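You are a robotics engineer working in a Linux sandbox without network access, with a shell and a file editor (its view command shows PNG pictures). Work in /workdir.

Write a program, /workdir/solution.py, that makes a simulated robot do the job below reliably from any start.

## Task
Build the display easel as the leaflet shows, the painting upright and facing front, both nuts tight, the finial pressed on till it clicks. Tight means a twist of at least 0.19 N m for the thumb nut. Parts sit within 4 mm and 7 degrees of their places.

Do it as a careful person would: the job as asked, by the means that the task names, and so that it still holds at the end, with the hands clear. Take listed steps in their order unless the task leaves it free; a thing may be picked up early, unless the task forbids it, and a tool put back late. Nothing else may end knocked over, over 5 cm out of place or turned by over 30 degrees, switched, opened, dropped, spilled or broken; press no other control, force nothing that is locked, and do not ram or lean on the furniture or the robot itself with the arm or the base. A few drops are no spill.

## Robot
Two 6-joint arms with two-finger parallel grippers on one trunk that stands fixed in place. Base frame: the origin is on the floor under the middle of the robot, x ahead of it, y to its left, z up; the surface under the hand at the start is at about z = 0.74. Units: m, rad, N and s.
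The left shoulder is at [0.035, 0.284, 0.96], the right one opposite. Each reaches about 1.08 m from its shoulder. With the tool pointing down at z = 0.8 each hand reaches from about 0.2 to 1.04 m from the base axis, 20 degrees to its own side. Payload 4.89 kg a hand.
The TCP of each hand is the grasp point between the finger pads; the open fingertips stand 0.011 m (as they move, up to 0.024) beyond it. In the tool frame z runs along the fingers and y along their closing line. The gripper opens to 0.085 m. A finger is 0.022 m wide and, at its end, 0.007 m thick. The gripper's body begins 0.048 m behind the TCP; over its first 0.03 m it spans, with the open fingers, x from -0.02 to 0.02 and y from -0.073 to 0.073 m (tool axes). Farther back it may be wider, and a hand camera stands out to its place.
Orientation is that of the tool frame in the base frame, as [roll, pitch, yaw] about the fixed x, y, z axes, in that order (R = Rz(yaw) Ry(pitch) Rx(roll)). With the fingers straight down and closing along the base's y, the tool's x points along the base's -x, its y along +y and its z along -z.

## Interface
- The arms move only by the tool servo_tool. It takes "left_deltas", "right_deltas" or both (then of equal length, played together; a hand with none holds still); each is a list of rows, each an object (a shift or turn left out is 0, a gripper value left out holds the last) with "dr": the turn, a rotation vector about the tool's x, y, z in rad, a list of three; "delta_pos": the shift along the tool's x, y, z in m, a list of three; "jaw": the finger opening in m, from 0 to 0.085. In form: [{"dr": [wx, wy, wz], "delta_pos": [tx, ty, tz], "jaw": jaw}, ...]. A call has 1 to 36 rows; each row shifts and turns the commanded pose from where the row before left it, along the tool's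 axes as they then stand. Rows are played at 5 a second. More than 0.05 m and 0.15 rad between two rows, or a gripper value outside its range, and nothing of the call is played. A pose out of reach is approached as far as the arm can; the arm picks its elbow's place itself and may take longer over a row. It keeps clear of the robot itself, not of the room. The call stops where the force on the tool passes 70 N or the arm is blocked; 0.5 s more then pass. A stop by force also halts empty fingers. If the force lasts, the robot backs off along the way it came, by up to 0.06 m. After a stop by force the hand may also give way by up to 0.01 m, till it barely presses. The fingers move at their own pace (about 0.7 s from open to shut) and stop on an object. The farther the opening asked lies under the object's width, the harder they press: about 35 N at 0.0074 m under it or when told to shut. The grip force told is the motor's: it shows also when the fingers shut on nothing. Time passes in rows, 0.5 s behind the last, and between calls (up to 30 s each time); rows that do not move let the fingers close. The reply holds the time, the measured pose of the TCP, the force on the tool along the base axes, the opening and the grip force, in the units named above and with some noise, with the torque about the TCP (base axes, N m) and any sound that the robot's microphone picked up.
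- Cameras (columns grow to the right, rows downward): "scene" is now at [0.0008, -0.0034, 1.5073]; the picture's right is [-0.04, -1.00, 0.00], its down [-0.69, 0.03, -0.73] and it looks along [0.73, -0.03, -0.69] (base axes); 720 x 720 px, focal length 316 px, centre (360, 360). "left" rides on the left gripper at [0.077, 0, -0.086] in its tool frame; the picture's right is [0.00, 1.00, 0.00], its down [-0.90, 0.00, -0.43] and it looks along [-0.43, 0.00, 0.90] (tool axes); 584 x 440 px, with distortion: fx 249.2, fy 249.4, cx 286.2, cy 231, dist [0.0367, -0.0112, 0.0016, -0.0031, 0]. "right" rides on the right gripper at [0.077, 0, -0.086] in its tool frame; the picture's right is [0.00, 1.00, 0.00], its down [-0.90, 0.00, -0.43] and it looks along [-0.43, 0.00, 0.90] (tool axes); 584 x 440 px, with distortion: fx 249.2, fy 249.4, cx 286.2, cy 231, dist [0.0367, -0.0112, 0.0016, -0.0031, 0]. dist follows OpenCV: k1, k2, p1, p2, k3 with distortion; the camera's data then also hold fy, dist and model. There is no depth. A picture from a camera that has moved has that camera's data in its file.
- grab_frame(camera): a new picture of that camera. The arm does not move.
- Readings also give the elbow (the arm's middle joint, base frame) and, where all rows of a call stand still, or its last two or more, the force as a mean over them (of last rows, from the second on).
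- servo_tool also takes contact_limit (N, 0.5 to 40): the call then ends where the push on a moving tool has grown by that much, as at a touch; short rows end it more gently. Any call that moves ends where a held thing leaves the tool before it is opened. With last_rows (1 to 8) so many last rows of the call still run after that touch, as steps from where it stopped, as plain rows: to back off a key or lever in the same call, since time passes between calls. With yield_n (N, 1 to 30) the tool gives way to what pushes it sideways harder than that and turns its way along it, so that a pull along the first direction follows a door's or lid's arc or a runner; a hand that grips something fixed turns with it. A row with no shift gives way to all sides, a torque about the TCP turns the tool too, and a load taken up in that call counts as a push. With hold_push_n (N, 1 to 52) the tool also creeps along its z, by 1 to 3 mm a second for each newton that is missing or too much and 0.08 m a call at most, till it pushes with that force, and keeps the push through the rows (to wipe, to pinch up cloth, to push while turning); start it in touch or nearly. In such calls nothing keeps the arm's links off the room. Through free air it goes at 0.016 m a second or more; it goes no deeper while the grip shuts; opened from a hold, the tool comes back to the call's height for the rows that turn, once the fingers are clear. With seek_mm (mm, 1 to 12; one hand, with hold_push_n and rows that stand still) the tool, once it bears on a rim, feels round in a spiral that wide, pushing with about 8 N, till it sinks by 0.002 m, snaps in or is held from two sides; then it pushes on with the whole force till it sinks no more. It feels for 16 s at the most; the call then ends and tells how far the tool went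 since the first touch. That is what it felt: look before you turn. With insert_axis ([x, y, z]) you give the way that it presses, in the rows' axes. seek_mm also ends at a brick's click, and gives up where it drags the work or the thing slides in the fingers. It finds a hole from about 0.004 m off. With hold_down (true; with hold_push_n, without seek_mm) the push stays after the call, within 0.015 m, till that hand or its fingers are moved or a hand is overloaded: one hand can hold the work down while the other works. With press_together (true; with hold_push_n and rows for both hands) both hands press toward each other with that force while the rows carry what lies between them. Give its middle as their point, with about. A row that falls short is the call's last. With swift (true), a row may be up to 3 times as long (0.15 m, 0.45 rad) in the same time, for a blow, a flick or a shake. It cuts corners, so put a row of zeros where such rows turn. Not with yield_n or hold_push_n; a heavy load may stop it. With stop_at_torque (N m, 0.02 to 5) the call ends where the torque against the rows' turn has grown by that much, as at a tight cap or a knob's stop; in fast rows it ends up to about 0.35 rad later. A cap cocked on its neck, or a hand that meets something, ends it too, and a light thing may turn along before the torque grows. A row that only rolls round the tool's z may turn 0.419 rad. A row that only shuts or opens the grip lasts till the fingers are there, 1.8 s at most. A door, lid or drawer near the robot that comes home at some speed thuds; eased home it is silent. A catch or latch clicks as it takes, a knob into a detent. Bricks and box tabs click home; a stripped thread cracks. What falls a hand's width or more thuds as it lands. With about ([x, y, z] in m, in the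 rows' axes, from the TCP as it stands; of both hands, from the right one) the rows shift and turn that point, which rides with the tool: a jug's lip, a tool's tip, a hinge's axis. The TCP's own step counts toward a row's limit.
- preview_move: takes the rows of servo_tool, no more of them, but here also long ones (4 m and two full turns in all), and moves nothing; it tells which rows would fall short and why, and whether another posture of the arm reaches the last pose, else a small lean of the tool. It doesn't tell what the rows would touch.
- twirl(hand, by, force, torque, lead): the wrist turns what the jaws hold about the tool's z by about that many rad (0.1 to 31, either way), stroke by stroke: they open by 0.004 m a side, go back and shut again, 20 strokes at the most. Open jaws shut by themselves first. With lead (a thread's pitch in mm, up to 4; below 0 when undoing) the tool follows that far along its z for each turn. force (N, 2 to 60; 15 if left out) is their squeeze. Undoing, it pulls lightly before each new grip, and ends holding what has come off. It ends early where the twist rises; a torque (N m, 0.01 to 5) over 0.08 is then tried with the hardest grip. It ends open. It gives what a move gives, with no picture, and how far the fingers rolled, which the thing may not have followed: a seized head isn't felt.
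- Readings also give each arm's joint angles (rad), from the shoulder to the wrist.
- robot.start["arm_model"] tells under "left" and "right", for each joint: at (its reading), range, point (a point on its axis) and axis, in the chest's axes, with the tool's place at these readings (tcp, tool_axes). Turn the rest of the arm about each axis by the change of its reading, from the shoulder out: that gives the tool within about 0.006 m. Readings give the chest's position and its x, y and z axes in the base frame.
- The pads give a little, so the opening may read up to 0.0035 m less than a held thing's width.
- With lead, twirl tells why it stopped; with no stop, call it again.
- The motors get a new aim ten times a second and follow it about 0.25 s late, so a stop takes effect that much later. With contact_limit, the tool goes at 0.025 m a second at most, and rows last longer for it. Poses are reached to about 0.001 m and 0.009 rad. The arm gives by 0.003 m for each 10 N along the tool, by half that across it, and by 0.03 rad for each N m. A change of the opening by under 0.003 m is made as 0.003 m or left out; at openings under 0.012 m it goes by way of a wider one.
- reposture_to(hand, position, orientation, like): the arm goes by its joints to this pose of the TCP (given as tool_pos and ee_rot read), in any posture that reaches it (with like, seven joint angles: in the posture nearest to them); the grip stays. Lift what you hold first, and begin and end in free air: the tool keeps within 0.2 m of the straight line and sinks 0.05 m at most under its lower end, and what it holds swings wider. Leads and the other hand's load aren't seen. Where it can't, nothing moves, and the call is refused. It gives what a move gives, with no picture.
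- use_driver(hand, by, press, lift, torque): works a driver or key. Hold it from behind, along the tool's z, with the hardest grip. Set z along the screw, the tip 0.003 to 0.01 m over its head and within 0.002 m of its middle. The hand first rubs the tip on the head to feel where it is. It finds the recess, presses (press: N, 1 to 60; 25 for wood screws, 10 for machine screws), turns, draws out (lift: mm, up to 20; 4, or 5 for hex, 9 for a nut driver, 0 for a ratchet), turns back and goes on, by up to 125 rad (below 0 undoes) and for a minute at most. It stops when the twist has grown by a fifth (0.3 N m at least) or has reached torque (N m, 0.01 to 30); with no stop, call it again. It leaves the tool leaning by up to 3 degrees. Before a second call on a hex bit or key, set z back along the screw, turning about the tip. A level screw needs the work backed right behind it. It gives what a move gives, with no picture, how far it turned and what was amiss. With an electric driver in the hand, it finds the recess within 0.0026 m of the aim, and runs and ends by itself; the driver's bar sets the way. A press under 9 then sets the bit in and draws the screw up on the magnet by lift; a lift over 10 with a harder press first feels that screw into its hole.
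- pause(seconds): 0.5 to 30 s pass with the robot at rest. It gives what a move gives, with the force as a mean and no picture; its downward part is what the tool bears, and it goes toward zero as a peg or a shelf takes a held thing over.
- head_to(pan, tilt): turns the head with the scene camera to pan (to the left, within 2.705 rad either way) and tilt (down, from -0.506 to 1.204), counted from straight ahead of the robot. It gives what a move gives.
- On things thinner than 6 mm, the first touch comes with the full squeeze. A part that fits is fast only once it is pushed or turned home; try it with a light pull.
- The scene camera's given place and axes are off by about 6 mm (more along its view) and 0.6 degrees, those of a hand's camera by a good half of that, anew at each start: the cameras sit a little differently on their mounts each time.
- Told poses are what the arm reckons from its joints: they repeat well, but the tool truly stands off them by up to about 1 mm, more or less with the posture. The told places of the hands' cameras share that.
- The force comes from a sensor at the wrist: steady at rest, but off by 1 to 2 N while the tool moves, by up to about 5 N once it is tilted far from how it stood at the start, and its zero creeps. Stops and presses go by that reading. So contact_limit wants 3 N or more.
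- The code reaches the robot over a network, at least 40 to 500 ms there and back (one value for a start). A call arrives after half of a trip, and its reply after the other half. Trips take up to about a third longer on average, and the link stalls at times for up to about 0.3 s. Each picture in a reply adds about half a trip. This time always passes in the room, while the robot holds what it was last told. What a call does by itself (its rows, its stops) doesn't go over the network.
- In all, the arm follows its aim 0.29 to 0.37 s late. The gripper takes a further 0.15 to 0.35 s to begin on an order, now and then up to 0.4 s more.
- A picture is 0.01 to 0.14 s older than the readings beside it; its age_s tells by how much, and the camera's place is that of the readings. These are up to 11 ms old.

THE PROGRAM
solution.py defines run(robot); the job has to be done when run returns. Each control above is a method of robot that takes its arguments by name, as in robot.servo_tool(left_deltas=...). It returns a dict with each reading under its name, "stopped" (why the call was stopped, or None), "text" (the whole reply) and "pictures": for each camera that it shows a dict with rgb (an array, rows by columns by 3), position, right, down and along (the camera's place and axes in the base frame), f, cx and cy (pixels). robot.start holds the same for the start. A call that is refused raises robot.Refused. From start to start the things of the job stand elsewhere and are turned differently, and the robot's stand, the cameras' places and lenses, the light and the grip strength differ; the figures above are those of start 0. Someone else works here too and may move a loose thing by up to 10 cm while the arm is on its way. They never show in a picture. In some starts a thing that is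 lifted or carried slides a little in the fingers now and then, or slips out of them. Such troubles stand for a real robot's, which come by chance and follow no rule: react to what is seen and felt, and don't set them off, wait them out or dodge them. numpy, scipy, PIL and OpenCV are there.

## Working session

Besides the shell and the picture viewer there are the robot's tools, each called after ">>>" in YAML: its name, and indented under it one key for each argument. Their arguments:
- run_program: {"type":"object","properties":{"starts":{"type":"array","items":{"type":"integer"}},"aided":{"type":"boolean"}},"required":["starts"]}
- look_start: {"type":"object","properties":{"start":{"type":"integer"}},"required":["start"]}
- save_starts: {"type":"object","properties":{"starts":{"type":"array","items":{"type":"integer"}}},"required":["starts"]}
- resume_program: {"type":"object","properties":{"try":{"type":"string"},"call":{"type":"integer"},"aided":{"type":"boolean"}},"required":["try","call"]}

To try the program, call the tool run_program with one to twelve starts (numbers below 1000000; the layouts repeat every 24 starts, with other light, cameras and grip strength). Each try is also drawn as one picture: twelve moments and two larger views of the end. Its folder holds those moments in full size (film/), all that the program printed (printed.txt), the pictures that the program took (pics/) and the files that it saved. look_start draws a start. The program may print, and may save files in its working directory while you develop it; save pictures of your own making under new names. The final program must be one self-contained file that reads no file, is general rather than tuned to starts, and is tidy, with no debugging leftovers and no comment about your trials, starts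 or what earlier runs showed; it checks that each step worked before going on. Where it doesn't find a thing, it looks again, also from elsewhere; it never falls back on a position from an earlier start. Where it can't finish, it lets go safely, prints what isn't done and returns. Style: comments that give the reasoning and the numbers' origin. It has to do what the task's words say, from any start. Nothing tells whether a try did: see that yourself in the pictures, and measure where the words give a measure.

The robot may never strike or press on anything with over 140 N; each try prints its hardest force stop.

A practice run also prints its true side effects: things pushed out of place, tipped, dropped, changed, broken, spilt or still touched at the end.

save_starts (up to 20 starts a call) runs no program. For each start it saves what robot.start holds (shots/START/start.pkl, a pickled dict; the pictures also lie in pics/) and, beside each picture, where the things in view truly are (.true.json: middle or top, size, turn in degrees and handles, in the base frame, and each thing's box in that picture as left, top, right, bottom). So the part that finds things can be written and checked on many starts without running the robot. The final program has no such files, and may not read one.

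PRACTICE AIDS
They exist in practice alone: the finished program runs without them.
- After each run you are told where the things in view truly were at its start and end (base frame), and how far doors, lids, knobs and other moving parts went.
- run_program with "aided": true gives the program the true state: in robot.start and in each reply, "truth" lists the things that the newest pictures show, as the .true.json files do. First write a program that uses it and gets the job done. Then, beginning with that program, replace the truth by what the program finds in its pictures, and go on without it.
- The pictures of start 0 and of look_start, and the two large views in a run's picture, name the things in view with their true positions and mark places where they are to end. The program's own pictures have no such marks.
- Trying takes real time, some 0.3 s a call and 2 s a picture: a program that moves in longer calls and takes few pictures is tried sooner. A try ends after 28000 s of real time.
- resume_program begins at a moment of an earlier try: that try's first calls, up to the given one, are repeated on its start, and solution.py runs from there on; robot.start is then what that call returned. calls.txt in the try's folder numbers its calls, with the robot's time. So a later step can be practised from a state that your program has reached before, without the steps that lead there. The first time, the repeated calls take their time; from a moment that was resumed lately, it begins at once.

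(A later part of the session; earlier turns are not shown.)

```bash
cd /workdir; cat src/a_geometry.py src/b_parts.py src/c_arm.py
```

```text
"""Builds the display easel with two arms.

The base is first turned to face the robot. Each part is then looked at, picked up and held just
off its seat, where both hand cameras measure it against the easel; it is put in, and the result is
checked before the next step. All measuring is done by fitting the parts' edges to the pictures.

Lengths are in mm and angles in degrees, except where the robot's interface is spoken to.
A pose is a 4 x 4 matrix; in the robot's base frame unless another frame is named.
"""
import itertools
from dataclasses import dataclass

import cv2
import numpy as np
from numpy.linalg import inv, norm
from scipy.spatial.transform import Rotation


class Trouble(Exception):
    """A step did not go as planned; it may be tried again."""


class Astray(Trouble):
    """A part has left the fingers, or is not where it was last seen."""

    def __init__(self, part):
        super().__init__(f'the {part.kind} is not where it should be')
        self.part = part


# ------------------------------------------------------------------------------------------------
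# Poses and boxes
# ------------------------------------------------------------------------------------------------

def frame(axes=None, origin=(0, 0, 0)):
    pose = np.eye(4)
    if axes is not None:
        pose[:3, :3] = axes
    pose[:3, 3] = origin
    return pose


def shift(x=0, y=0, z=0):
    return frame(origin=(x, y, z))


def _turn(i, j, angle):
    pose = np.eye(4)
    pose[i, i] = pose[j, j] = np.cos(np.radians(angle))
    pose[j, i] = np.sin(np.radians(angle))
    pose[i, j] = -pose[j, i]
    return pose


def rx(angle):
    return _turn(1, 2, angle)


def ry(angle):
    return _turn(2, 0, angle)


def rz(angle):
    return _turn(0, 1, angle)


def twist(six):
    """The pose for a shift (first three) and a rotation vector (last three)."""
    return frame(Rotation.from_rotvec(six[3:], degrees=True).as_matrix(), six[:3])


def difference(start, end):
    """Shift and rotation vector that lead from one pose to another, in the first one's axes."""
    step = inv(start) @ end
    return np.r_[step[:3, 3], Rotation.from_matrix(step[:3, :3]).as_rotvec(degrees=True)]


def apply(pose, points):
    return np.asarray(points, float) @ pose[:3, :3].T + pose[:3, 3]


def unit(vectors):
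    return vectors / np.maximum(norm(vectors, axis=-1, keepdims=True), 1e-9)


def heading(vector):
    return np.degrees(np.arctan2(vector[1], vector[0]))


CORNERS = np.array(list(itertools.product((-1, 1), repeat=3)))


class Boxes:
    """A set of boxes, each given by the pose of its middle and its half sizes."""

    def __init__(self, poses=(), halves=()):
        self.poses = np.reshape(poses, (-1, 4, 4))
        self.halves = np.reshape(halves, (-1, 3))

    def __add__(self, other):
        return Boxes(np.r_[self.poses, other.poses], np.r_[self.halves, other.halves])

    def moved(self, pose):
        return Boxes(pose @ self.poses, self.halves)

    def corners(self):
        return (np.einsum('nij,nkj->nki', self.poses[:, :3, :3], CORNERS * self.halves[:, None])
                + self.poses[:, None, :3, 3])

    def gap(self, other, far=60):
        """The least distance between two sets, by separating axes; below 0 where they overlap."""
        mine, theirs = self.corners(), other.corners()
        apart = np.maximum(mine.min(1)[:, None] - theirs.max(1), theirs.min(1) - mine.max(1)[:, None])
        i, j = np.nonzero(apart.max(2) < far)
        if not len(i):
            return far
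        a, b = self.poses[i, :3, :3].transpose(0, 2, 1), other.poses[j, :3, :3].transpose(0, 2, 1)
        axes = unit(np.concatenate([a, b, np.cross(a[:, :, None], b[:, None]).reshape(-1, 9, 3)], 1))
        between = self.poses[i, :3, 3] - other.poses[j, :3, 3]
        gaps = (np.abs(axes @ between[..., None])
                - np.abs(axes @ a.transpose(0, 2, 1)) @ self.halves[i, :, None]
                - np.abs(axes @ b.transpose(0, 2, 1)) @ other.halves[j, :, None])[..., 0]
        gaps[norm(axes, axis=2) < 0.5] = -np.inf
        return min(far, gaps.max(1).min())

    def hide(self, eye, points, grow=0.0):
        """Which points are hidden from the eye. The last 2 mm of a sight line do not count, so
        that a part is not hidden by what it rests on."""
        rays = points - eye
        rays = rays - 2 * unit(rays)
        hidden = np.zeros(len(points), bool)
        lengths = norm(rays, axis=1)
        for pose, half in zip(self.poses, self.halves + grow):
            to_box = pose[:3, 3] - eye
            close = np.flatnonzero(rays @ to_box > lengths * np.sqrt(max(to_box @ to_box - half @ half, 0)))
            start, way = -to_box @ pose[:3, :3], rays[close] @ pose[:3, :3] + 1e-9
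            near, far = (-half - start) / way, (half - start) / way
            enter, leave = np.minimum(near, far).max(1), np.maximum(near, far).min(1)
            hidden[close] |= (enter < leave) & (enter < 1) & (enter > 0)
        return hidden


# ------------------------------------------------------------------------------------------------
# Shapes
# ------------------------------------------------------------------------------------------------

def along(length):
    """Where an edge is sampled, as fractions of its length. Short edges are sampled more densely,
    as holes and ends tell the most."""
    count = int(np.ceil(1.4 * np.sqrt(length)))
    return (np.arange(count) + 1) / (count + 1)


class Block:
    """A cuboid, from a range for each axis (one number r stands for -r to r). With a taper, its
    top face is set in by that much on all sides."""

    def __init__(self, x, y, z, pose=np.eye(4), taper=0):
        low, high = np.array([(-r, r) if np.isscalar(r) else r for r in (x, y, z)], float).T
        self.pose, self.half, self.taper = pose @ shift(*(low + high) / 2), (high - low) / 2, taper
        self.box = Boxes(self.pose, self.half)

    def _half_at(self, height):
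        return self.half - self.taper * (height / self.half[2] + 1) / 2 * [1, 1, 0]

    def contains(self, points):
        points = apply(inv(self.pose), points)
        return (np.abs(points) < self._half_at(points[..., 2:])).all(-1)

    def edges(self):
        corners = apply(self.pose, CORNERS * self._half_at(CORNERS[:, 2:] * self.half[2]))
        for a, b in itertools.combinations(range(8), 2):
            if np.abs(CORNERS[a] - CORNERS[b]).sum() == 2:
                start, end = corners[[a, b]]
                for fraction in along(norm(end - start)):
                    yield start + fraction * (end - start), unit(end - start)

    def outline(self, eye):
        return ()


class Round:
    """A body of revolution about its own z, from a list of (height, radius)."""

    def __init__(self, profile, pose=np.eye(4)):
        self.profile, self.pose = np.array(profile, float), pose
        heights, radius = self.profile[:, 0], self.profile[:, 1].max()
        self.box = Block(radius, radius, (heights[0], heights[-1]), pose).box

    def contains(self, points):
        x, y, z = np.moveaxis(apply(inv(self.pose), points), -1, 0)
        return np.hypot(x, y) < np.interp(z, *self.profile.T, left=0, right=0)

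    def edges(self):
        for height, radius in self.profile:
            for angle in np.linspace(0, 360, int(7 * np.sqrt(radius)), endpoint=False):
                point = self.pose @ rz(angle) @ shift(radius, 0, height)
                yield point[:3, 3], point[:3, 1]

    def outline(self, eye):
        """Points where the sight line grazes the curved surface."""
        eye = apply(inv(self.pose), eye)
        heights, radii = self.profile.T
        slopes = np.diff(radii) / np.diff(heights)
        cosines = (radii[:-1] + slopes * (eye[2] - heights[:-1])) / max(norm(eye[:2]), 1e-6)
        angles = np.degrees(np.arccos(np.clip(cosines, -1, 1)))
        for side, k in itertools.product((-1, 1), range(len(angles))):
            turned = self.pose @ rz(heading(eye) + side * angles[k])
            start, end = apply(turned, [(radii[k], 0, heights[k]), (radii[k + 1], 0, heights[k + 1])])
            for fraction in along(norm(end - start)) if abs(cosines[k]) < 1 else ():
                yield start + fraction * (end - start), unit(end - start)
            # From one cone to the next, the outline runs along the rim between them.
            for angle in np.arange(angles[k - 1] + 5, angles[k], 10) if k else ():
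                point = self.pose @ rz(heading(eye) + side * angle) @ shift(radii[k], 0, heights[k])
                yield point[:3, 3], point[:3, 1]


class Shape:
    """Solids less holes, with sample points on the edges that a camera can see."""

    def __init__(self, solids, holes=()):
        self.solids, self.holes = solids, holes
        self.boxes = sum((solid.box for solid in solids), Boxes())
        corners = self.boxes.corners().reshape(-1, 3)
        self.middle = (corners.min(0) + corners.max(0)) / 2
        self.radius = norm(corners - self.middle, axis=1).max()
        samples = np.array([sample for body in (*solids, *holes) for sample in body.edges()])
        # Of twelve probes round a true edge, neither none, nor half, nor all lie in the solid.
        share = self._probe(samples).sum(1)
        self.samples = samples[(share > 0) & (share != 6) & (share < 12)]
        self.hull = np.array([point for solid in solids for point, _ in solid.edges()])
        scattered = np.random.default_rng(0).uniform(corners.min(0), corners.max(0), (400, 3))
        self.inside = scattered[self.contains(scattered[:, None] + CORNERS).all(1)]

    def contains(self, points):
        inside = np.any([solid.contains(points) for solid in self.solids], 0)
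        for hole in self.holes:
            inside &= ~hole.contains(points)
        return inside

    def _probe(self, samples):
        points, ways = samples[:, 0], samples[:, 1]
        first = unit(np.cross(ways, np.eye(3)[np.abs(ways).argmin(1)]))
        angles = np.radians(np.arange(15, 360, 30))[:, None]
        ring = np.cos(angles) * first[:, None] + np.sin(angles) * np.cross(ways, first)[:, None]
        return self.contains(points[:, None] + 0.2 * ring)

    def seen_from(self, eye):
        """Points and directions of the edges that the shape itself does not hide from the eye."""
        outline = [sample for solid in self.solids for sample in solid.outline(eye)]
        samples = np.r_[self.samples, np.reshape(outline, (-1, 2, 3))]
        steps = np.geomspace(0.8, 80, 16)[:, None]
        sight = samples[:, :1] + steps * unit(eye - samples[:, :1])
        return samples[~self.contains(sight).any(1)].transpose(1, 0, 2)


# ------------------------------------------------------------------------------------------------
# The kit. Sizes were measured in close views of the parts. A part's own axes are those of the
# easel it ends up in: x to the right, y to the back, z up.
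# ------------------------------------------------------------------------------------------------

TABLE = 740          # height of the table's top, as the task gives it
POST_X = 85          # the outer sockets lie this far from the middle one
POST_Y = 25          # and all three this far behind the middle of the base
SOCKET_FLOOR = 8
BASE_TOP = 32
PEG_HOLE = 52        # heights on an upright, from its foot
SHOULDER = 197.6
STUD_TIP = 220
MAST_TOP = 229       # heights on the mast
PIN_TIP = 238
FINIAL_TOP = 28
PEG_HEAD = 53        # from a peg's shoulder to its outer end
LEAN = 10            # of the ledge's floor, and so of the painting

SHAPES = {
    'base': Shape([Block(120, 75, (0, BASE_TOP))],
                  [hole for x in (-POST_X, 0, POST_X) for hole in (
                      Block(10.2, 7.2, (SOCKET_FLOOR, BASE_TOP - 1.5), shift(x, POST_Y)),
                      Block(10.2, 7.2, (BASE_TOP - 1.5, BASE_TOP), shift(x, POST_Y), taper=-1.5))]),
    'upright': Shape([Block(10, 7, (0, SHOULDER)), Round([(SHOULDER, 3), (STUD_TIP, 3)])],
                     [Round([(-7, 4), (7, 4)], shift(z=PEG_HOLE) @ rx(90))]),
    'mast': Shape([Block(10, 7, (0, MAST_TOP - 4)), Block(10, 7, (MAST_TOP - 4, MAST_TOP), taper=3),
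                   Round([(MAST_TOP, 3.5), (PIN_TIP, 3.5)])]),
    'peg': Shape([Round([(-PEG_HEAD, 7), (-52, 7.8), (-40, 7.8), (-39, 7)], rx(-90)),
                  Round([(-39, 5.5), (0, 5.5)], rx(-90)),
                  Round([(0, 3.7), (16.5, 3.7), (17.5, 2.7)], rx(-90))]),
    'ledge': Shape([Block(21, (-7.5, 16), (0, 20)), Block(110, (-16, -7.5), (0, 20)),
                    Block(110, (-36.5, -16), (0, 6)), Block(110, 10.4, (-6, 0), shift(0, -26.2, 9.8) @ rx(-LEAN)),
                    Block(110, (-43, -36.5), (0, 22))], [Block(10.4, 7.4, (0, 20))]),
    'clamp': Shape([Block(21, 16, (8.5, 24)), Block(21, (9, 16), (0, 8.5)), Block(26, (-36, -16), (8.5, 24)),
                    Block(26, (-36, -28.5), (0, 8.5))], [Block(10.4, 7.4, (8.5, 24))]),
    'rail': Shape([Block(105, 15, (0, 12))],
                  [Block(10.6, 7.6, (0, 12))] + [Round([(0, 3.5), (12, 3.5)], shift(x)) for x in (-POST_X, POST_X)]),
    'nut': Shape([Round([(0, 7.5), (3, 7.5)]), Round([(3, 12.8), (14, 12.8)])], [Round([(0, 3), (14, 3)])]),
    'finial': Shape([Round([(0, 10), (10.5, 10)]),
                     Round([(10.5, 10), (14, 11.9), (18, 12.5), (22, 11.9), (25.5, 10), (FINIAL_TOP, 7.4)])]),
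    'painting': Shape([Block(75.5, 8, (0, 101.3))]),
    # Not of the kit: the painting's holder, the pegs' rest and the leaflet.
    'holder': Shape([Block(50, 30, (0, 6)), Block(50, (-18, -10), (6, 23.5)), Block(50, (10, 18), (6, 23.5))]),
    'rest': Shape([Block(45, 16, (0, 6))] + [Block((6, 9), 16, (6, 11), shift(x) @ rz(angle))
                                             for x in (-24, 24) for angle in (0, 180)]),
    'leaflet': Shape([Block(210, (0, 3), (0, 290), rx(-24)), Block(150, (20, 190), (0, 30))]),
    'leaflet edge': Shape([Block(210, 15, (0, 10))]),
}
STANDS = {'peg': 'rest', 'painting': 'holder'}
POST_KINDS, ROUND_KINDS = ('upright', 'mast'), ('nut', 'finial')


class Part:
    def __init__(self, kind, pose):
        self.kind, self.shape, self.pose = kind, SHAPES[kind], pose

    @property
    def boxes(self):
        return self.shape.boxes.moved(self.pose)

    @property
    def middle(self):
        return apply(self.pose, self.shape.middle)


def boxes_of(parts):
    return sum((part.boxes for part in parts), Boxes())


# ------------------------------------------------------------------------------------------------
# The arms' geometry. Lengths and joint ranges are those of robot.start['arm_model']; the right
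# arm is the mirror image of the left one.
# ------------------------------------------------------------------------------------------------

SHOULDER_AXIS = shift(60, 420, 960)
UPPER_ARM, FOREARM, WRIST_SIDE, WRIST_FORE, WRIST_TO_TCP = 425, 392, 134, 100, 242
JOINT_LOW = np.array([-170, -95, 2, -66, 0, -175])      # the fifth joint is kept to one side
JOINT_HIGH = np.array([170, 112, 164, 273, 170, 175])
FLANGE = frame([[-1, 0, 0], [0, 0, -1], [0, -1, 0]])
MIRROR = {'left': np.eye(4), 'right': np.diag([1., -1, 1, 1])}
FULL_OPEN = 85
PAD_HALF = 11


def pointing(yaw=0, tilt=0):
    """Tool axes with the fingers down, then tilted forward and turned to the left."""
    return rz(yaw) @ ry(180 - tilt)


def arm_frames(side, joints):
    """Frames at the shoulder, the elbow, the three wrist joints and the TCP."""
    q0, q1, q2, q3, q4, q5 = joints
    shoulder = SHOULDER_AXIS @ rz(-q0) @ ry(q1)
    elbow = shoulder @ shift(z=UPPER_ARM) @ ry(q2)
    first = elbow @ shift(z=FOREARM) @ ry(-q3)
    second = first @ shift(y=-WRIST_SIDE)
    third = second @ shift(WRIST_FORE) @ rx(q4)
    tcp = third @ ry(q5) @ FLANGE @ shift(z=WRIST_TO_TCP)
    return MIRROR[side] @ np.array([shoulder, elbow, first, second, third, tcp]) @ MIRROR[side]


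def solve_joints(side, pose):
    """The joint angles (elbow up) for a pose of the TCP, or None where it is out of reach."""
    wrist = inv(SHOULDER_AXIS) @ MIRROR[side] @ pose @ MIRROR[side] @ shift(z=-WRIST_TO_TCP)
    radius = norm(wrist[:2, 3])
    if radius < 2 * WRIST_SIDE:
        return None
    q0 = -heading(wrist[:, 3]) - np.degrees(np.arcsin(WRIST_SIDE / radius))
    wrist = rz(q0) @ wrist
    q4 = np.degrees(np.arccos(np.clip(-wrist[1, 2], -1, 1)))
    pitch = np.degrees(np.arctan2(-wrist[0, 2], -wrist[2, 2]))
    x, _, z = wrist[:3, 3] - apply(ry(pitch), (WRIST_FORE, 0, 0))
    cosine = (x * x + z * z - UPPER_ARM ** 2 - FOREARM ** 2) / (2 * UPPER_ARM * FOREARM)
    if abs(cosine) > 1:
        return None
    q2 = np.degrees(np.arccos(cosine))
    q1 = heading((z, x)) - heading((UPPER_ARM + FOREARM * cosine, FOREARM * np.sqrt(1 - cosine ** 2)))
    roll = (ry(pitch) @ rx(q4)).T @ wrist @ FLANGE.T
    return np.array([q0, q1, q2, q1 + q2 - pitch, q4, heading(roll[0, [0, 2]])])


def joint_margin(joints):
    """How far the arm is from a joint's end, from being stretched out and from a straight wrist."""
    if joints is None:
        return -np.inf
    return min((joints - JOINT_LOW).min(), (JOINT_HIGH - joints).min(), joints[2] - 10, joints[4] - 12)


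def fingertip(opening):
    """How far the fingertips stand beyond the TCP: they swing on links 57.5 mm long."""
    return np.sqrt(57.5 ** 2 - (opening / 2 - 5.7) ** 2) - 33


# The two edges at the end of the shut fingers, when these are tilted forward.
LOWER_EDGE, UPPER_EDGE = shift(PAD_HALF, 0, fingertip(0)), shift(-PAD_HALF, 0, fingertip(0))


def finger_boxes(opening):
    """Pads, their carriers, and the links behind them, in the tool's frame."""
    inner, tip = opening / 2, fingertip(opening)
    sizes = [(PAD_HALF, (inner, inner + 7.5), (tip - 38, tip)),
             (8, (inner + 7.5, inner + 13), (tip - 50, tip - 5)),
             (13.5, (inner, inner + 30), (tip - 58, tip - 36)),
             (13.5, (20, 58 + opening / 6), (-92, tip - 50)),
             (19.5, (min(inner, 17) - 3, inner + 8), (-75, tip - 48))]
    return sum((Block(*size, rz(angle)).box for size in sizes for angle in (0, 180)), Boxes())


# Palm, round body (as an octagon), the plug on its back, the camera and the camera's stalk.
HAND_BODY = sum((block.box for block in [
    Block(30, 38, (-90, -52)), Block(39, 16, (-320, -80)), Block(16, 39, (-320, -80)),
    Block(39, 16, (-320, -80), rz(45)), Block(16, 39, (-320, -80), rz(45)),
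    Block((-55, -30), 20, (-120, -60)), Block(18, 18, (-36, 0), shift(77, 0, -86) @ ry(-25.5)),
    Block((35, 80), 12, (-128, -102))]), Boxes())


def link_boxes(side, joints):
    """Upper arm, forearm and wrist housings."""
    shoulder, elbow, first, second = arm_frames(side, joints)[:4]
    inward = (-200, 0) if side == 'left' else (0, 200)
    across = (-180, 60) if side == 'left' else (-60, 180)
    return (Block(60, inward, (0, UPPER_ARM + 60), shoulder).box + Block(50, 50, (0, FOREARM), elbow).box
            + Block(45, across, 45, first).box + Block((-60, WRIST_FORE + 45), 45, 45, second).box)
```

```bash
cd /workdir; cat src/d_vision.py src/e_find.py
```

```text
# ------------------------------------------------------------------------------------------------
# Measuring: parts' edges are fitted to pictures
# ------------------------------------------------------------------------------------------------

class View:
    """A picture, the pose of its camera, and the robot's own boxes that may hide things in it."""

    def __init__(self, camera, picture, mount, robot_boxes):
        self.camera, self.robot_boxes = camera, robot_boxes
        axes = Rotation.from_matrix(np.column_stack([picture[k] for k in ('right', 'down', 'along')]))
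        self.pose = frame(axes.as_matrix(), 1000 * np.asarray(picture['position'])) @ mount
        self.focal = np.array([picture['f'], picture.get('fy', picture['f'])])
        self.centre = np.array([picture['cx'], picture['cy']])
        self.lens = picture.get('dist', np.zeros(5))
        self.rgb = cv2.GaussianBlur(np.asarray(picture['rgb'], np.float32), (0, 0), 0.6)
        self.size = np.array(self.rgb.shape[1::-1])

    @property
    def eye(self):
        return self.pose[:3, 3]

    def project(self, points):
        """Pixel places; points outside the lens's field are sent far off the picture."""
        local = apply(inv(self.pose), points)
        x, y = np.moveaxis(local[..., :2] / np.maximum(local[..., 2:], 1e-3), -1, 0)
        k1, k2, p1, p2, k3 = self.lens
        r2 = np.minimum(x * x + y * y, 3.0)
        scale = 1 + r2 * (k1 + r2 * (k2 + r2 * k3))
        bent = np.stack([x * scale + 2 * p1 * x * y + p2 * (r2 + 2 * x * x),
                         y * scale + 2 * p2 * x * y + p1 * (r2 + 2 * y * y)], -1)
        return np.where(r2[..., None] < 3.0, bent * self.focal + self.centre, -1000)

    def covers(self, pixels, border=3):
        return ((pixels > border) & (pixels < self.size - 1 - border)).all(-1)

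    def sample(self, pixels, image=None):
        pixels = np.asarray(pixels, np.float32)
        return cv2.remap(self.rgb if image is None else image, pixels[..., 0], pixels[..., 1],
                         cv2.INTER_LINEAR, borderMode=cv2.BORDER_REPLICATE)

    def edges_of(self, part, others):
        """Points and directions of those edges of the part that this picture should show."""
        points, ways = part.shape.seen_from(apply(inv(part.pose), self.eye))
        points, ways = apply(part.pose, points), ways @ part.pose[:3, :3].T
        keep = self.covers(self.project(points))
        points, ways = points[keep], ways[keep]
        near = boxes_of(other for other in others if other is not part)
        keep = ~(self.robot_boxes.hide(self.eye, points, grow=1.5) | near.hide(self.eye, points))
        keep &= norm(np.cross(ways, unit(points - self.eye)), axis=1) > 0.2     # not seen end on
        return points[keep], ways[keep]

    def clarity(self, part, others):
        """The share of a part's edges that the picture shows, weighted to be in full at 300 mm."""
        return len(self.edges_of(part, others)[0]) / len(part.shape.samples) * 300 / norm(self.eye - part.middle)

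    def filled(self, part):
        """The share of a part's place that shows wood, brass or red, and not the blue table."""
        points = apply(part.pose, part.shape.inside)
        pixels = self.project(points)
        seen = self.covers(pixels) & ~self.robot_boxes.hide(self.eye, points, grow=1.5)
        red, _, blue = self.sample(pixels[None])[0, seen].T
        return (red > 1.1 * blue).mean() if seen.any() else 0

    def edges_near(self, pixels, normals, reach):
        """The strongest colour steps along each normal: their offsets in pixels and their weights."""
        offsets = np.arange(-reach - 1.5, reach + 1.6, 0.5)
        sideways = np.stack([normals[:, 1], -normals[:, 0]], 1)
        line = pixels[:, None] + offsets[:, None] * normals[:, None]
        colour = np.mean([self.sample(line + s * sideways[:, None]) for s in (-1.2, 0, 1.2)], 0)
        step = norm(colour[:, 2:] - colour[:, :-2], axis=2)
        before, here, after = step[:, :-2], step[:, 1:-1], step[:, 2:]
        strength = np.where((here > before) & (here >= after), here, 0) / np.sqrt(4 * colour[:, 2:-2].mean(2) + 40)
        places = offsets[2:-2] + 0.25 * (after - before) / np.maximum(2 * here - before - after, 1e-6)
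        best = np.argsort(-strength, 1)[:, :5]
        strength = np.take_along_axis(strength, best, 1)
        # Grain and wood figure give steps of about 0.2, true edges of 1 and more.
        return np.take_along_axis(places, best, 1), strength ** 2 / (strength ** 2 + 0.6 ** 2)


class Freedom:
    """How far some parts or views may be off together: standard deviations of a shift along, and
    a turn about, the axes of a frame. Without a frame, each item moves in its own axes."""

    def __init__(self, items, spread, axes=None):
        self.items, self.spread, self.axes = list(items), np.array(spread, float), axes
        self.used = np.zeros(6)     # the correction made so far, in standard deviations

    def effect(self, item, points, pulls):
        """Pixels by which each edge point moves across its edge, per standard deviation."""
        axes = item.pose if self.axes is None else self.axes
        turning = np.radians(np.cross(points - axes[:3, 3], pulls))
        return np.c_[pulls @ axes[:3, :3], turning @ axes[:3, :3]] * self.spread

    def move(self, amount):
        self.used += amount
        for item in self.items:
            axes = item.pose if self.axes is None else self.axes
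            item.pose = axes @ twist(amount * self.spread) @ inv(axes) @ item.pose


def lying(part, reach=4.0, propped=False):
    """The freedom of a loose part on the table. Pegs and the painting can tip a little on their
    stands, and a part that has fallen may be propped up on another by a finger's width."""
    height, tip, roll = (0.3, 0.7, 0) if part.kind in STANDS else (0, 0, 0)
    if propped:
        height, tip, roll = 1.5 * reach, *[min(12, 150 * reach / part.shape.radius)] * 2
    return Freedom([part], (reach, reach, height, tip, roll, reach), shift(*part.middle) @ rz(heading(part.pose[:, 0])))


class Fit:
    """Moves parts and views, within their freedoms, until the parts' edges lie on the pictures'.

    A random search over each freedom finds the right edges; least squares then settles on them.
    """

    PIXEL_NOISE = 0.7       # generous, since neighbouring samples of an edge err alike

    def __init__(self, views, parts, freedoms, others=(), search=True):
        self.views, self.parts, self.freedoms = views, parts, freedoms
        self.others = [*parts, *(other for other in others if other not in parts)]
        self.random = np.random.default_rng(0)
        for reach in (20, 8) if search else (5,):
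            self._gather(reach)
            step = np.zeros(6 * len(freedoms))
            for index in range(len(freedoms)) if search else ():
                self._search(step, slice(6 * index, 6 * index + 6), reach)
            self._settle(step, (1.5, 1.0) if search else (3.0, 2.0, 1.5, 1.0))
        self._gather(3)
        self._settle(np.zeros(6 * len(freedoms)), (1.0, 0.8, 0.8))

    def _gather(self, reach):
        found = [[np.zeros((0, columns)) for columns in (6 * len(self.freedoms), 3, 5, 5)]]
        self.owners = []
        for view, part in itertools.product(self.views, self.parts):
            points, ways = view.edges_of(part, self.others)
            if not len(points):
                continue
            pixels = view.project(points)
            normals = unit(view.project(points + 0.1 * ways) - pixels) @ [[0, 1], [-1, 0]]
            pulls = np.stack([((view.project(points + 0.1 * axis) - pixels) * normals).sum(1) * 10
                              for axis in np.eye(3)], 1)
            effects = np.hstack([freedom.effect(part, points, pulls) if part in freedom.items
                                 else -freedom.effect(view, points, pulls) if view in freedom.items
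                                 else np.zeros((len(points), 6)) for freedom in self.freedoms])
            found.append([effects, pulls, *view.edges_near(pixels, normals, reach)])
            self.owners += [part] * len(points)
        self.effects, self.pulls, self.places, self.weights = map(np.vstack, zip(*found))
        self.used = np.concatenate([freedom.used for freedom in self.freedoms])

    def _search(self, step, columns, reach):
        rows = np.flatnonzero(np.abs(self.effects[:, columns]).sum(1))
        rows = rows[::1 + len(rows) // 500]
        if not len(rows):
            return
        effects = self.effects[rows, columns]
        places = self.places[rows] - (self.effects[rows] @ step)[:, None]
        grid = np.arange(-reach, reach + 0.1, 0.25)
        best, scatter = np.zeros(6), np.eye(6) * (1.0 if reach > 10 else 0.3)
        for blur in (3.0, 2.0, 1.5, 1.0, 1.0) if reach > 10 else (1.5, 1.0, 1.0):
            table = (self.weights[rows, None] * np.exp(-0.5 * ((grid[:, None] - places[:, None]) / blur) ** 2)).max(2)
            tries = np.r_[[best], self.random.multivariate_normal(best, scatter, 800)]
            cells = np.clip(np.rint((tries @ effects.T + reach) * 4), 0, len(grid) - 1).astype(int)
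            scores = table[np.arange(len(rows)), cells].sum(1) / max(len(rows), 60)
            scores -= 0.004 * ((self.used[columns] + tries) ** 2).sum(1)
            leaders = tries[np.argsort(-scores)[:25]]
            best, scatter = leaders[0], np.cov(leaders.T) + 1e-4 * np.eye(6)
        step[columns] = best

    def _settle(self, step, blurs):
        rows = np.arange(len(self.places))
        for blur in np.repeat(blurs, 2):
            misses = self.places - (self.effects @ step)[:, None]
            support = self.weights * np.exp(-0.5 * (misses / blur) ** 2)
            chosen = support.argmax(1) if len(rows) else rows
            self.support = support[rows, chosen]
            weighted = self.effects.T * self.support / self.PIXEL_NOISE ** 2
            step = np.linalg.solve(weighted @ self.effects + np.eye(len(step)),
                                   weighted @ self.places[rows, chosen] - self.used)
        for freedom, amount in zip(self.freedoms, step.reshape(-1, 6)):
            freedom.move(amount)

    def agreement(self, part):
        """From 0 to 1: how well the pictures bear out the edges of the part that they should show.
        The worst of the part's three axes counts, or a bar slid along itself would pass."""
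        mine = np.array([owner is part for owner in self.owners], bool)
        support, shares = self.support[mine], (unit(self.pulls[mine]) @ part.pose[:3, :3]) ** 2
        overall = support.sum() / max(len(support), 15)
        return ((support @ shares + 3 * overall) / (shares.sum(0) + 3)).min()


# ------------------------------------------------------------------------------------------------
# Finding: pictures are laid onto the table's plane and searched for the parts' footprints
# ------------------------------------------------------------------------------------------------

CELL = 3.0
GRID_X, GRID_Y = np.meshgrid(np.arange(480, 1330, CELL), np.arange(-800, 801, CELL), indexing='ij')

# The ways a thing can lie on the table, the handiest first, and how it lies on its stand.
FLAT = [np.eye(4)]
POST_RESTS = [rx(-90), rx(-90) @ rz(90)]
FOUR_SIDES = [rx(angle) for angle in (0, 90, -90, 180)]
RESTS = {'upright': POST_RESTS, 'mast': POST_RESTS, 'peg': [rx(-3.3)], 'ledge': FOUR_SIDES, 'clamp': FOUR_SIDES,
         'rail': FOUR_SIDES[:2], 'nut': [rx(angle) for angle in (0, 90, 180)],
         'finial': [rx(angle) for angle in (0, 79, 135, 180)]}
ON_STAND = {'peg': shift(z=3), 'painting': shift(z=6)}
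COLOURS = {'peg': 'red', 'finial': 'red', 'painting': 'pale', 'leaflet edge': 'pale'}     # from above


def resting(kind, rest, x, y, yaw):
    """The pose of a thing that lies with its middle over (x, y)."""
    shape = SHAPES[kind]
    turned = rz(yaw) @ frame(rest[:3, :3]) @ shift(*-shape.middle)
    return shift(x, y, TABLE + rest[2, 3] - apply(turned, shape.hull)[:, 2].min()) @ turned


class TableMap:
    """What several pictures show of the table, as seen from straight above."""

    def __init__(self, views, tall=()):
        self.views, self.laid = views, {}
        self.tall = boxes_of(tall)
        self.colours = [self._colours(view) for view in views]
        tabletop = [np.where(weight > 0, 1 - colours[..., 0], 0) for colours, weight in self._lay(TABLE, self.colours)]
        self.bare = np.max(tabletop, 0) > 0.8       # some picture shows the bare table there
        wide = cv2.erode(self.bare.astype(np.uint8), np.ones((9, 9), np.uint8))
        self.on_table = cv2.fillConvexPoly(np.zeros_like(wide), cv2.convexHull(cv2.findNonZero(wide)), 1) > 0

    def _colours(self, view):
        """Warm, red and pale, each from 0 to 1, against the table's own colour in this picture."""
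        red, green, blue = np.moveaxis(np.log(view.rgb + 10), -1, 0)
        warmth, light = red - blue, np.minimum(red, blue)
        pixels = view.project(np.stack([GRID_X, GRID_Y, np.full_like(GRID_X, TABLE)], -1)[40:190:4, 80:-80:4])
        column, row = pixels[view.covers(pixels)].astype(int).T
        table_warmth = np.percentile(warmth[row, column], 25)
        table = warmth[row, column] < table_warmth + 0.1
        table_light = np.percentile(light[row, column][table], 80)
        return np.clip(np.stack([(warmth - table_warmth - 0.15) / 0.25, (red - green - 0.65) / 0.3,
                                 (light - table_light - 0.15) / 0.3], -1), 0, 1).astype(np.float32)

    def _lay(self, height, images):
        """An image of each view as it falls on a level plane, and its weight: near views count for more."""
        points = np.stack([GRID_X, GRID_Y, np.full_like(GRID_X, height)], -1)
        for view, image in zip(self.views, images):
            if (view, height) not in self.laid:
                pixels = view.project(points)
                seen = view.covers(pixels)
                seen[seen] = ~(view.robot_boxes + self.tall).hide(view.eye, points[seen], grow=3)
                self.laid[view, height] = pixels, seen * (norm(points - view.eye, axis=2) / 300) ** -3
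            pixels, weight = self.laid[view, height]
            yield view.sample(pixels, image), weight

    def _blend(self, height, images, feature=np.asarray):
        laid = [(feature(image), weight[..., None]) for image, weight in self._lay(8 * round(height / 8), images)]
        return sum(image * weight for image, weight in laid) / (sum(weight for _, weight in laid) + 1e-6)

    def by_colour(self, model, known):
        """The part's colour has to fill its footprint, but not a band round it. Blur makes things
        look about 2 mm larger on each side."""
        height = model.boxes.corners()[..., 2].max() if model.kind == 'painting' else model.middle[2] + 3
        warm, red, pale = np.moveaxis(self._blend(height, self.colours), -1, 0)
        layer = {'warm': warm * (1 - red), 'red': red, 'pale': pale}[COLOURS.get(model.kind, 'warm')]
        free = ~covered([part for part in known if part.kind != STANDS.get(model.kind)], margin=4)
        distance = footprint_distance(model)
        inner, band = distance <= 2, (distance > 3) & (distance < 9)
        template = coarse((inner / inner.sum() - band / band.sum()) * CELL ** 2)
        # Squaring damps the side faces, which only some of the pictures show.
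        return self._matches(model, (free * layer ** 2)[..., None], lambda yaw: turned(template, yaw), free)

    def by_outline(self, model, known):
        """For what has fallen on the base, where colour does not tell: the edges of the part's top
        fall on the same cells in all pictures."""
        height = model.boxes.corners()[..., 2].max()
        base = [part for part in known if part.kind == 'base']
        free = ~covered(known, margin=4) | covered(base, margin=-6)
        field = self._blend(height, [np.log(view.rgb + 10) for view in self.views], edge_field)
        footprint = coarse(footprint_distance(model) == 0)

        def template(yaw):
            outline = edge_field(turned(footprint, yaw))
            return outline / norm(outline, axis=2).sum()

        return self._matches(model, free[..., None] * field, template, covered(base, margin=model.shape.radius / 2))

    def _matches(self, model, layers, template, allowed):
        """Scores and poses at which a template fits some layers, best first."""
        spins = model.kind in ROUND_KINDS and abs(model.pose[2, 2]) > 0.9
        yaws = np.arange(0, 1 if spins else 360, 5 if model.shape.radius > 65 else 10)
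        layers = cv2.split(layers.astype(np.float32))
        scores = np.array([sum(cv2.filter2D(layer, -1, kernel) for layer, kernel in zip(layers, cv2.split(template(yaw))))
                           for yaw in yaws]) * (allowed & self.on_table)
        while True:
            turn, row, column = np.unravel_index(scores.argmax(), scores.shape)
            x, y, score = GRID_X[row, column], GRID_Y[row, column], scores[turn, row, column]
            if score < 0.2:
                return
            yield score, shift(x, y) @ rz(yaws[turn]) @ model.pose
            alike = np.abs((yaws - yaws[turn] + 180) % 360 - 180) < 50
            scores[alike[:, None, None] & (np.hypot(GRID_X - x, GRID_Y - y) < 20 + model.shape.radius / 2)] = 0

    def best_views(self, part, known):
        return sorted(self.views, key=lambda view: -view.clarity(part, known))[:3]

    def agreement(self, part, known, reach=1.0, propped=False):
        """Settles a part on the views that show it best. Little of it seen, or only from afar,
        could be anything, and counts for less."""
        views = self.best_views(part, known)
        fit = Fit(views, [part], [lying(part, reach, propped)], known)
        return fit.agreement(part) * min(1, 2 * sum(view.clarity(part, known) for view in views))

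    def possible(self, part, known):
        """Whether a part rests on something without sinking into it, and is red where it should be."""
        points = apply(part.pose, part.shape.inside)
        sunk = np.any([points[:, 2] < TABLE] + [other.shape.contains(apply(inv(other.pose), points)) for other in known], 0)
        afloat = min(part.boxes.corners()[..., 2].min() - TABLE, part.boxes.gap(boxes_of(known))) > 4
        view = self.best_views(part, known)[0]
        red = view.sample(view.project(points)[None], self.colours[self.views.index(view)])[..., 1].mean()
        return sunk.mean() < 0.1 and (part.kind in STANDS or not afloat) and (red > 0.4) == (COLOURS.get(part.kind) == 'red')

    def find(self, kind, known, fallen=False):
        """The most likely thing of a kind besides the known ones, or None. One that may have fallen
        is looked for on all its sides, and also propped up or on the base."""
        rests = RESTS.get(kind, FLAT)
        ways = [(self.by_colour, ON_STAND.get(kind, rests[0]), False)]
        if fallen:
            ways += [(method, shift(z=height) @ rest, propped) for rest in rests for method, height, propped in (
                (self.by_colour, 0, False), (self.by_colour, 7, True),
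                (self.by_outline, BASE_TOP, False), (self.by_outline, BASE_TOP / 2, True))]
        best, best_merit = None, 0
        for method, rest, propped in ways:
            for score, pose in itertools.islice(method(Part(kind, resting(kind, rest, 0, 0, 0)), known), 12):
                if score + 1.6 < best_merit:
                    break
                part = Part(kind, pose)
                for reach in (4, 2)[:1 + propped]:
                    merit = score + 2 * self.agreement(part, known, reach, propped) - 0.2 * propped
                if merit > best_merit and self.possible(part, known):
                    best, best_merit = part, merit
        return best

    def find_leaflet(self, known):
        """The leaflet leans back from the long bright strip that its lower edge makes."""
        for _, pose in self.by_colour(Part('leaflet edge', shift(z=TABLE)), known):
            if pose[0, 1] > 0.7:        # it faces the robot
                return Part('leaflet', pose @ shift(y=-15))
        return None


def footprint_distance(model):
    """The distance from a part's footprint, in a square round it, mm by mm."""
    count = int(CELL) * (2 * int(model.shape.radius / CELL) + 9)
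    places = np.moveaxis(np.mgrid[:count, :count], 0, -1) - (count - 1) / 2
    heights = model.boxes.corners()[..., 2]
    outside = np.ones((count, count), np.uint8)
    for z, solid in itertools.product(np.linspace(heights.min(), heights.max(), 7)[1:-1], model.shape.solids):
        outside[solid.contains(apply(inv(model.pose), np.insert(places, 2, z, -1)))] = 0
    return cv2.distanceTransform(outside, cv2.DIST_L2, 3)


def coarse(image):
    return cv2.resize(image.astype(np.float32), None, fx=1 / CELL, fy=1 / CELL, interpolation=cv2.INTER_AREA)


def turned(image, yaw):
    middle = (len(image) - 1) / 2
    return cv2.warpAffine(image, cv2.getRotationMatrix2D((middle, middle), float(yaw), 1), image.shape)


def edge_field(image):
    """Edges as vectors of length 0 to 1. Their angles are doubled, so that it does not matter which side is lighter."""
    down, across = np.gradient(np.atleast_3d(image), axis=(0, 1))
    field = np.stack([down ** 2 - across ** 2, 2 * down * across], -1).mean(2)
    return field / (norm(field, axis=2, keepdims=True) + 0.05 ** 2)


def covered(parts, margin=0):
    """The cells of the grid that lie under some parts."""
    mask = np.zeros(GRID_X.shape, np.uint8)
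    for part in parts:
        for corners in Boxes(part.boxes.poses, part.boxes.halves + margin).corners():
            cells = (corners[:, 1::-1] - (GRID_Y[0, 0], GRID_X[0, 0])) / CELL
            cv2.fillConvexPoly(mask, cv2.convexHull(np.rint(cells).astype(np.int32)), 1)
    return mask > 0
```

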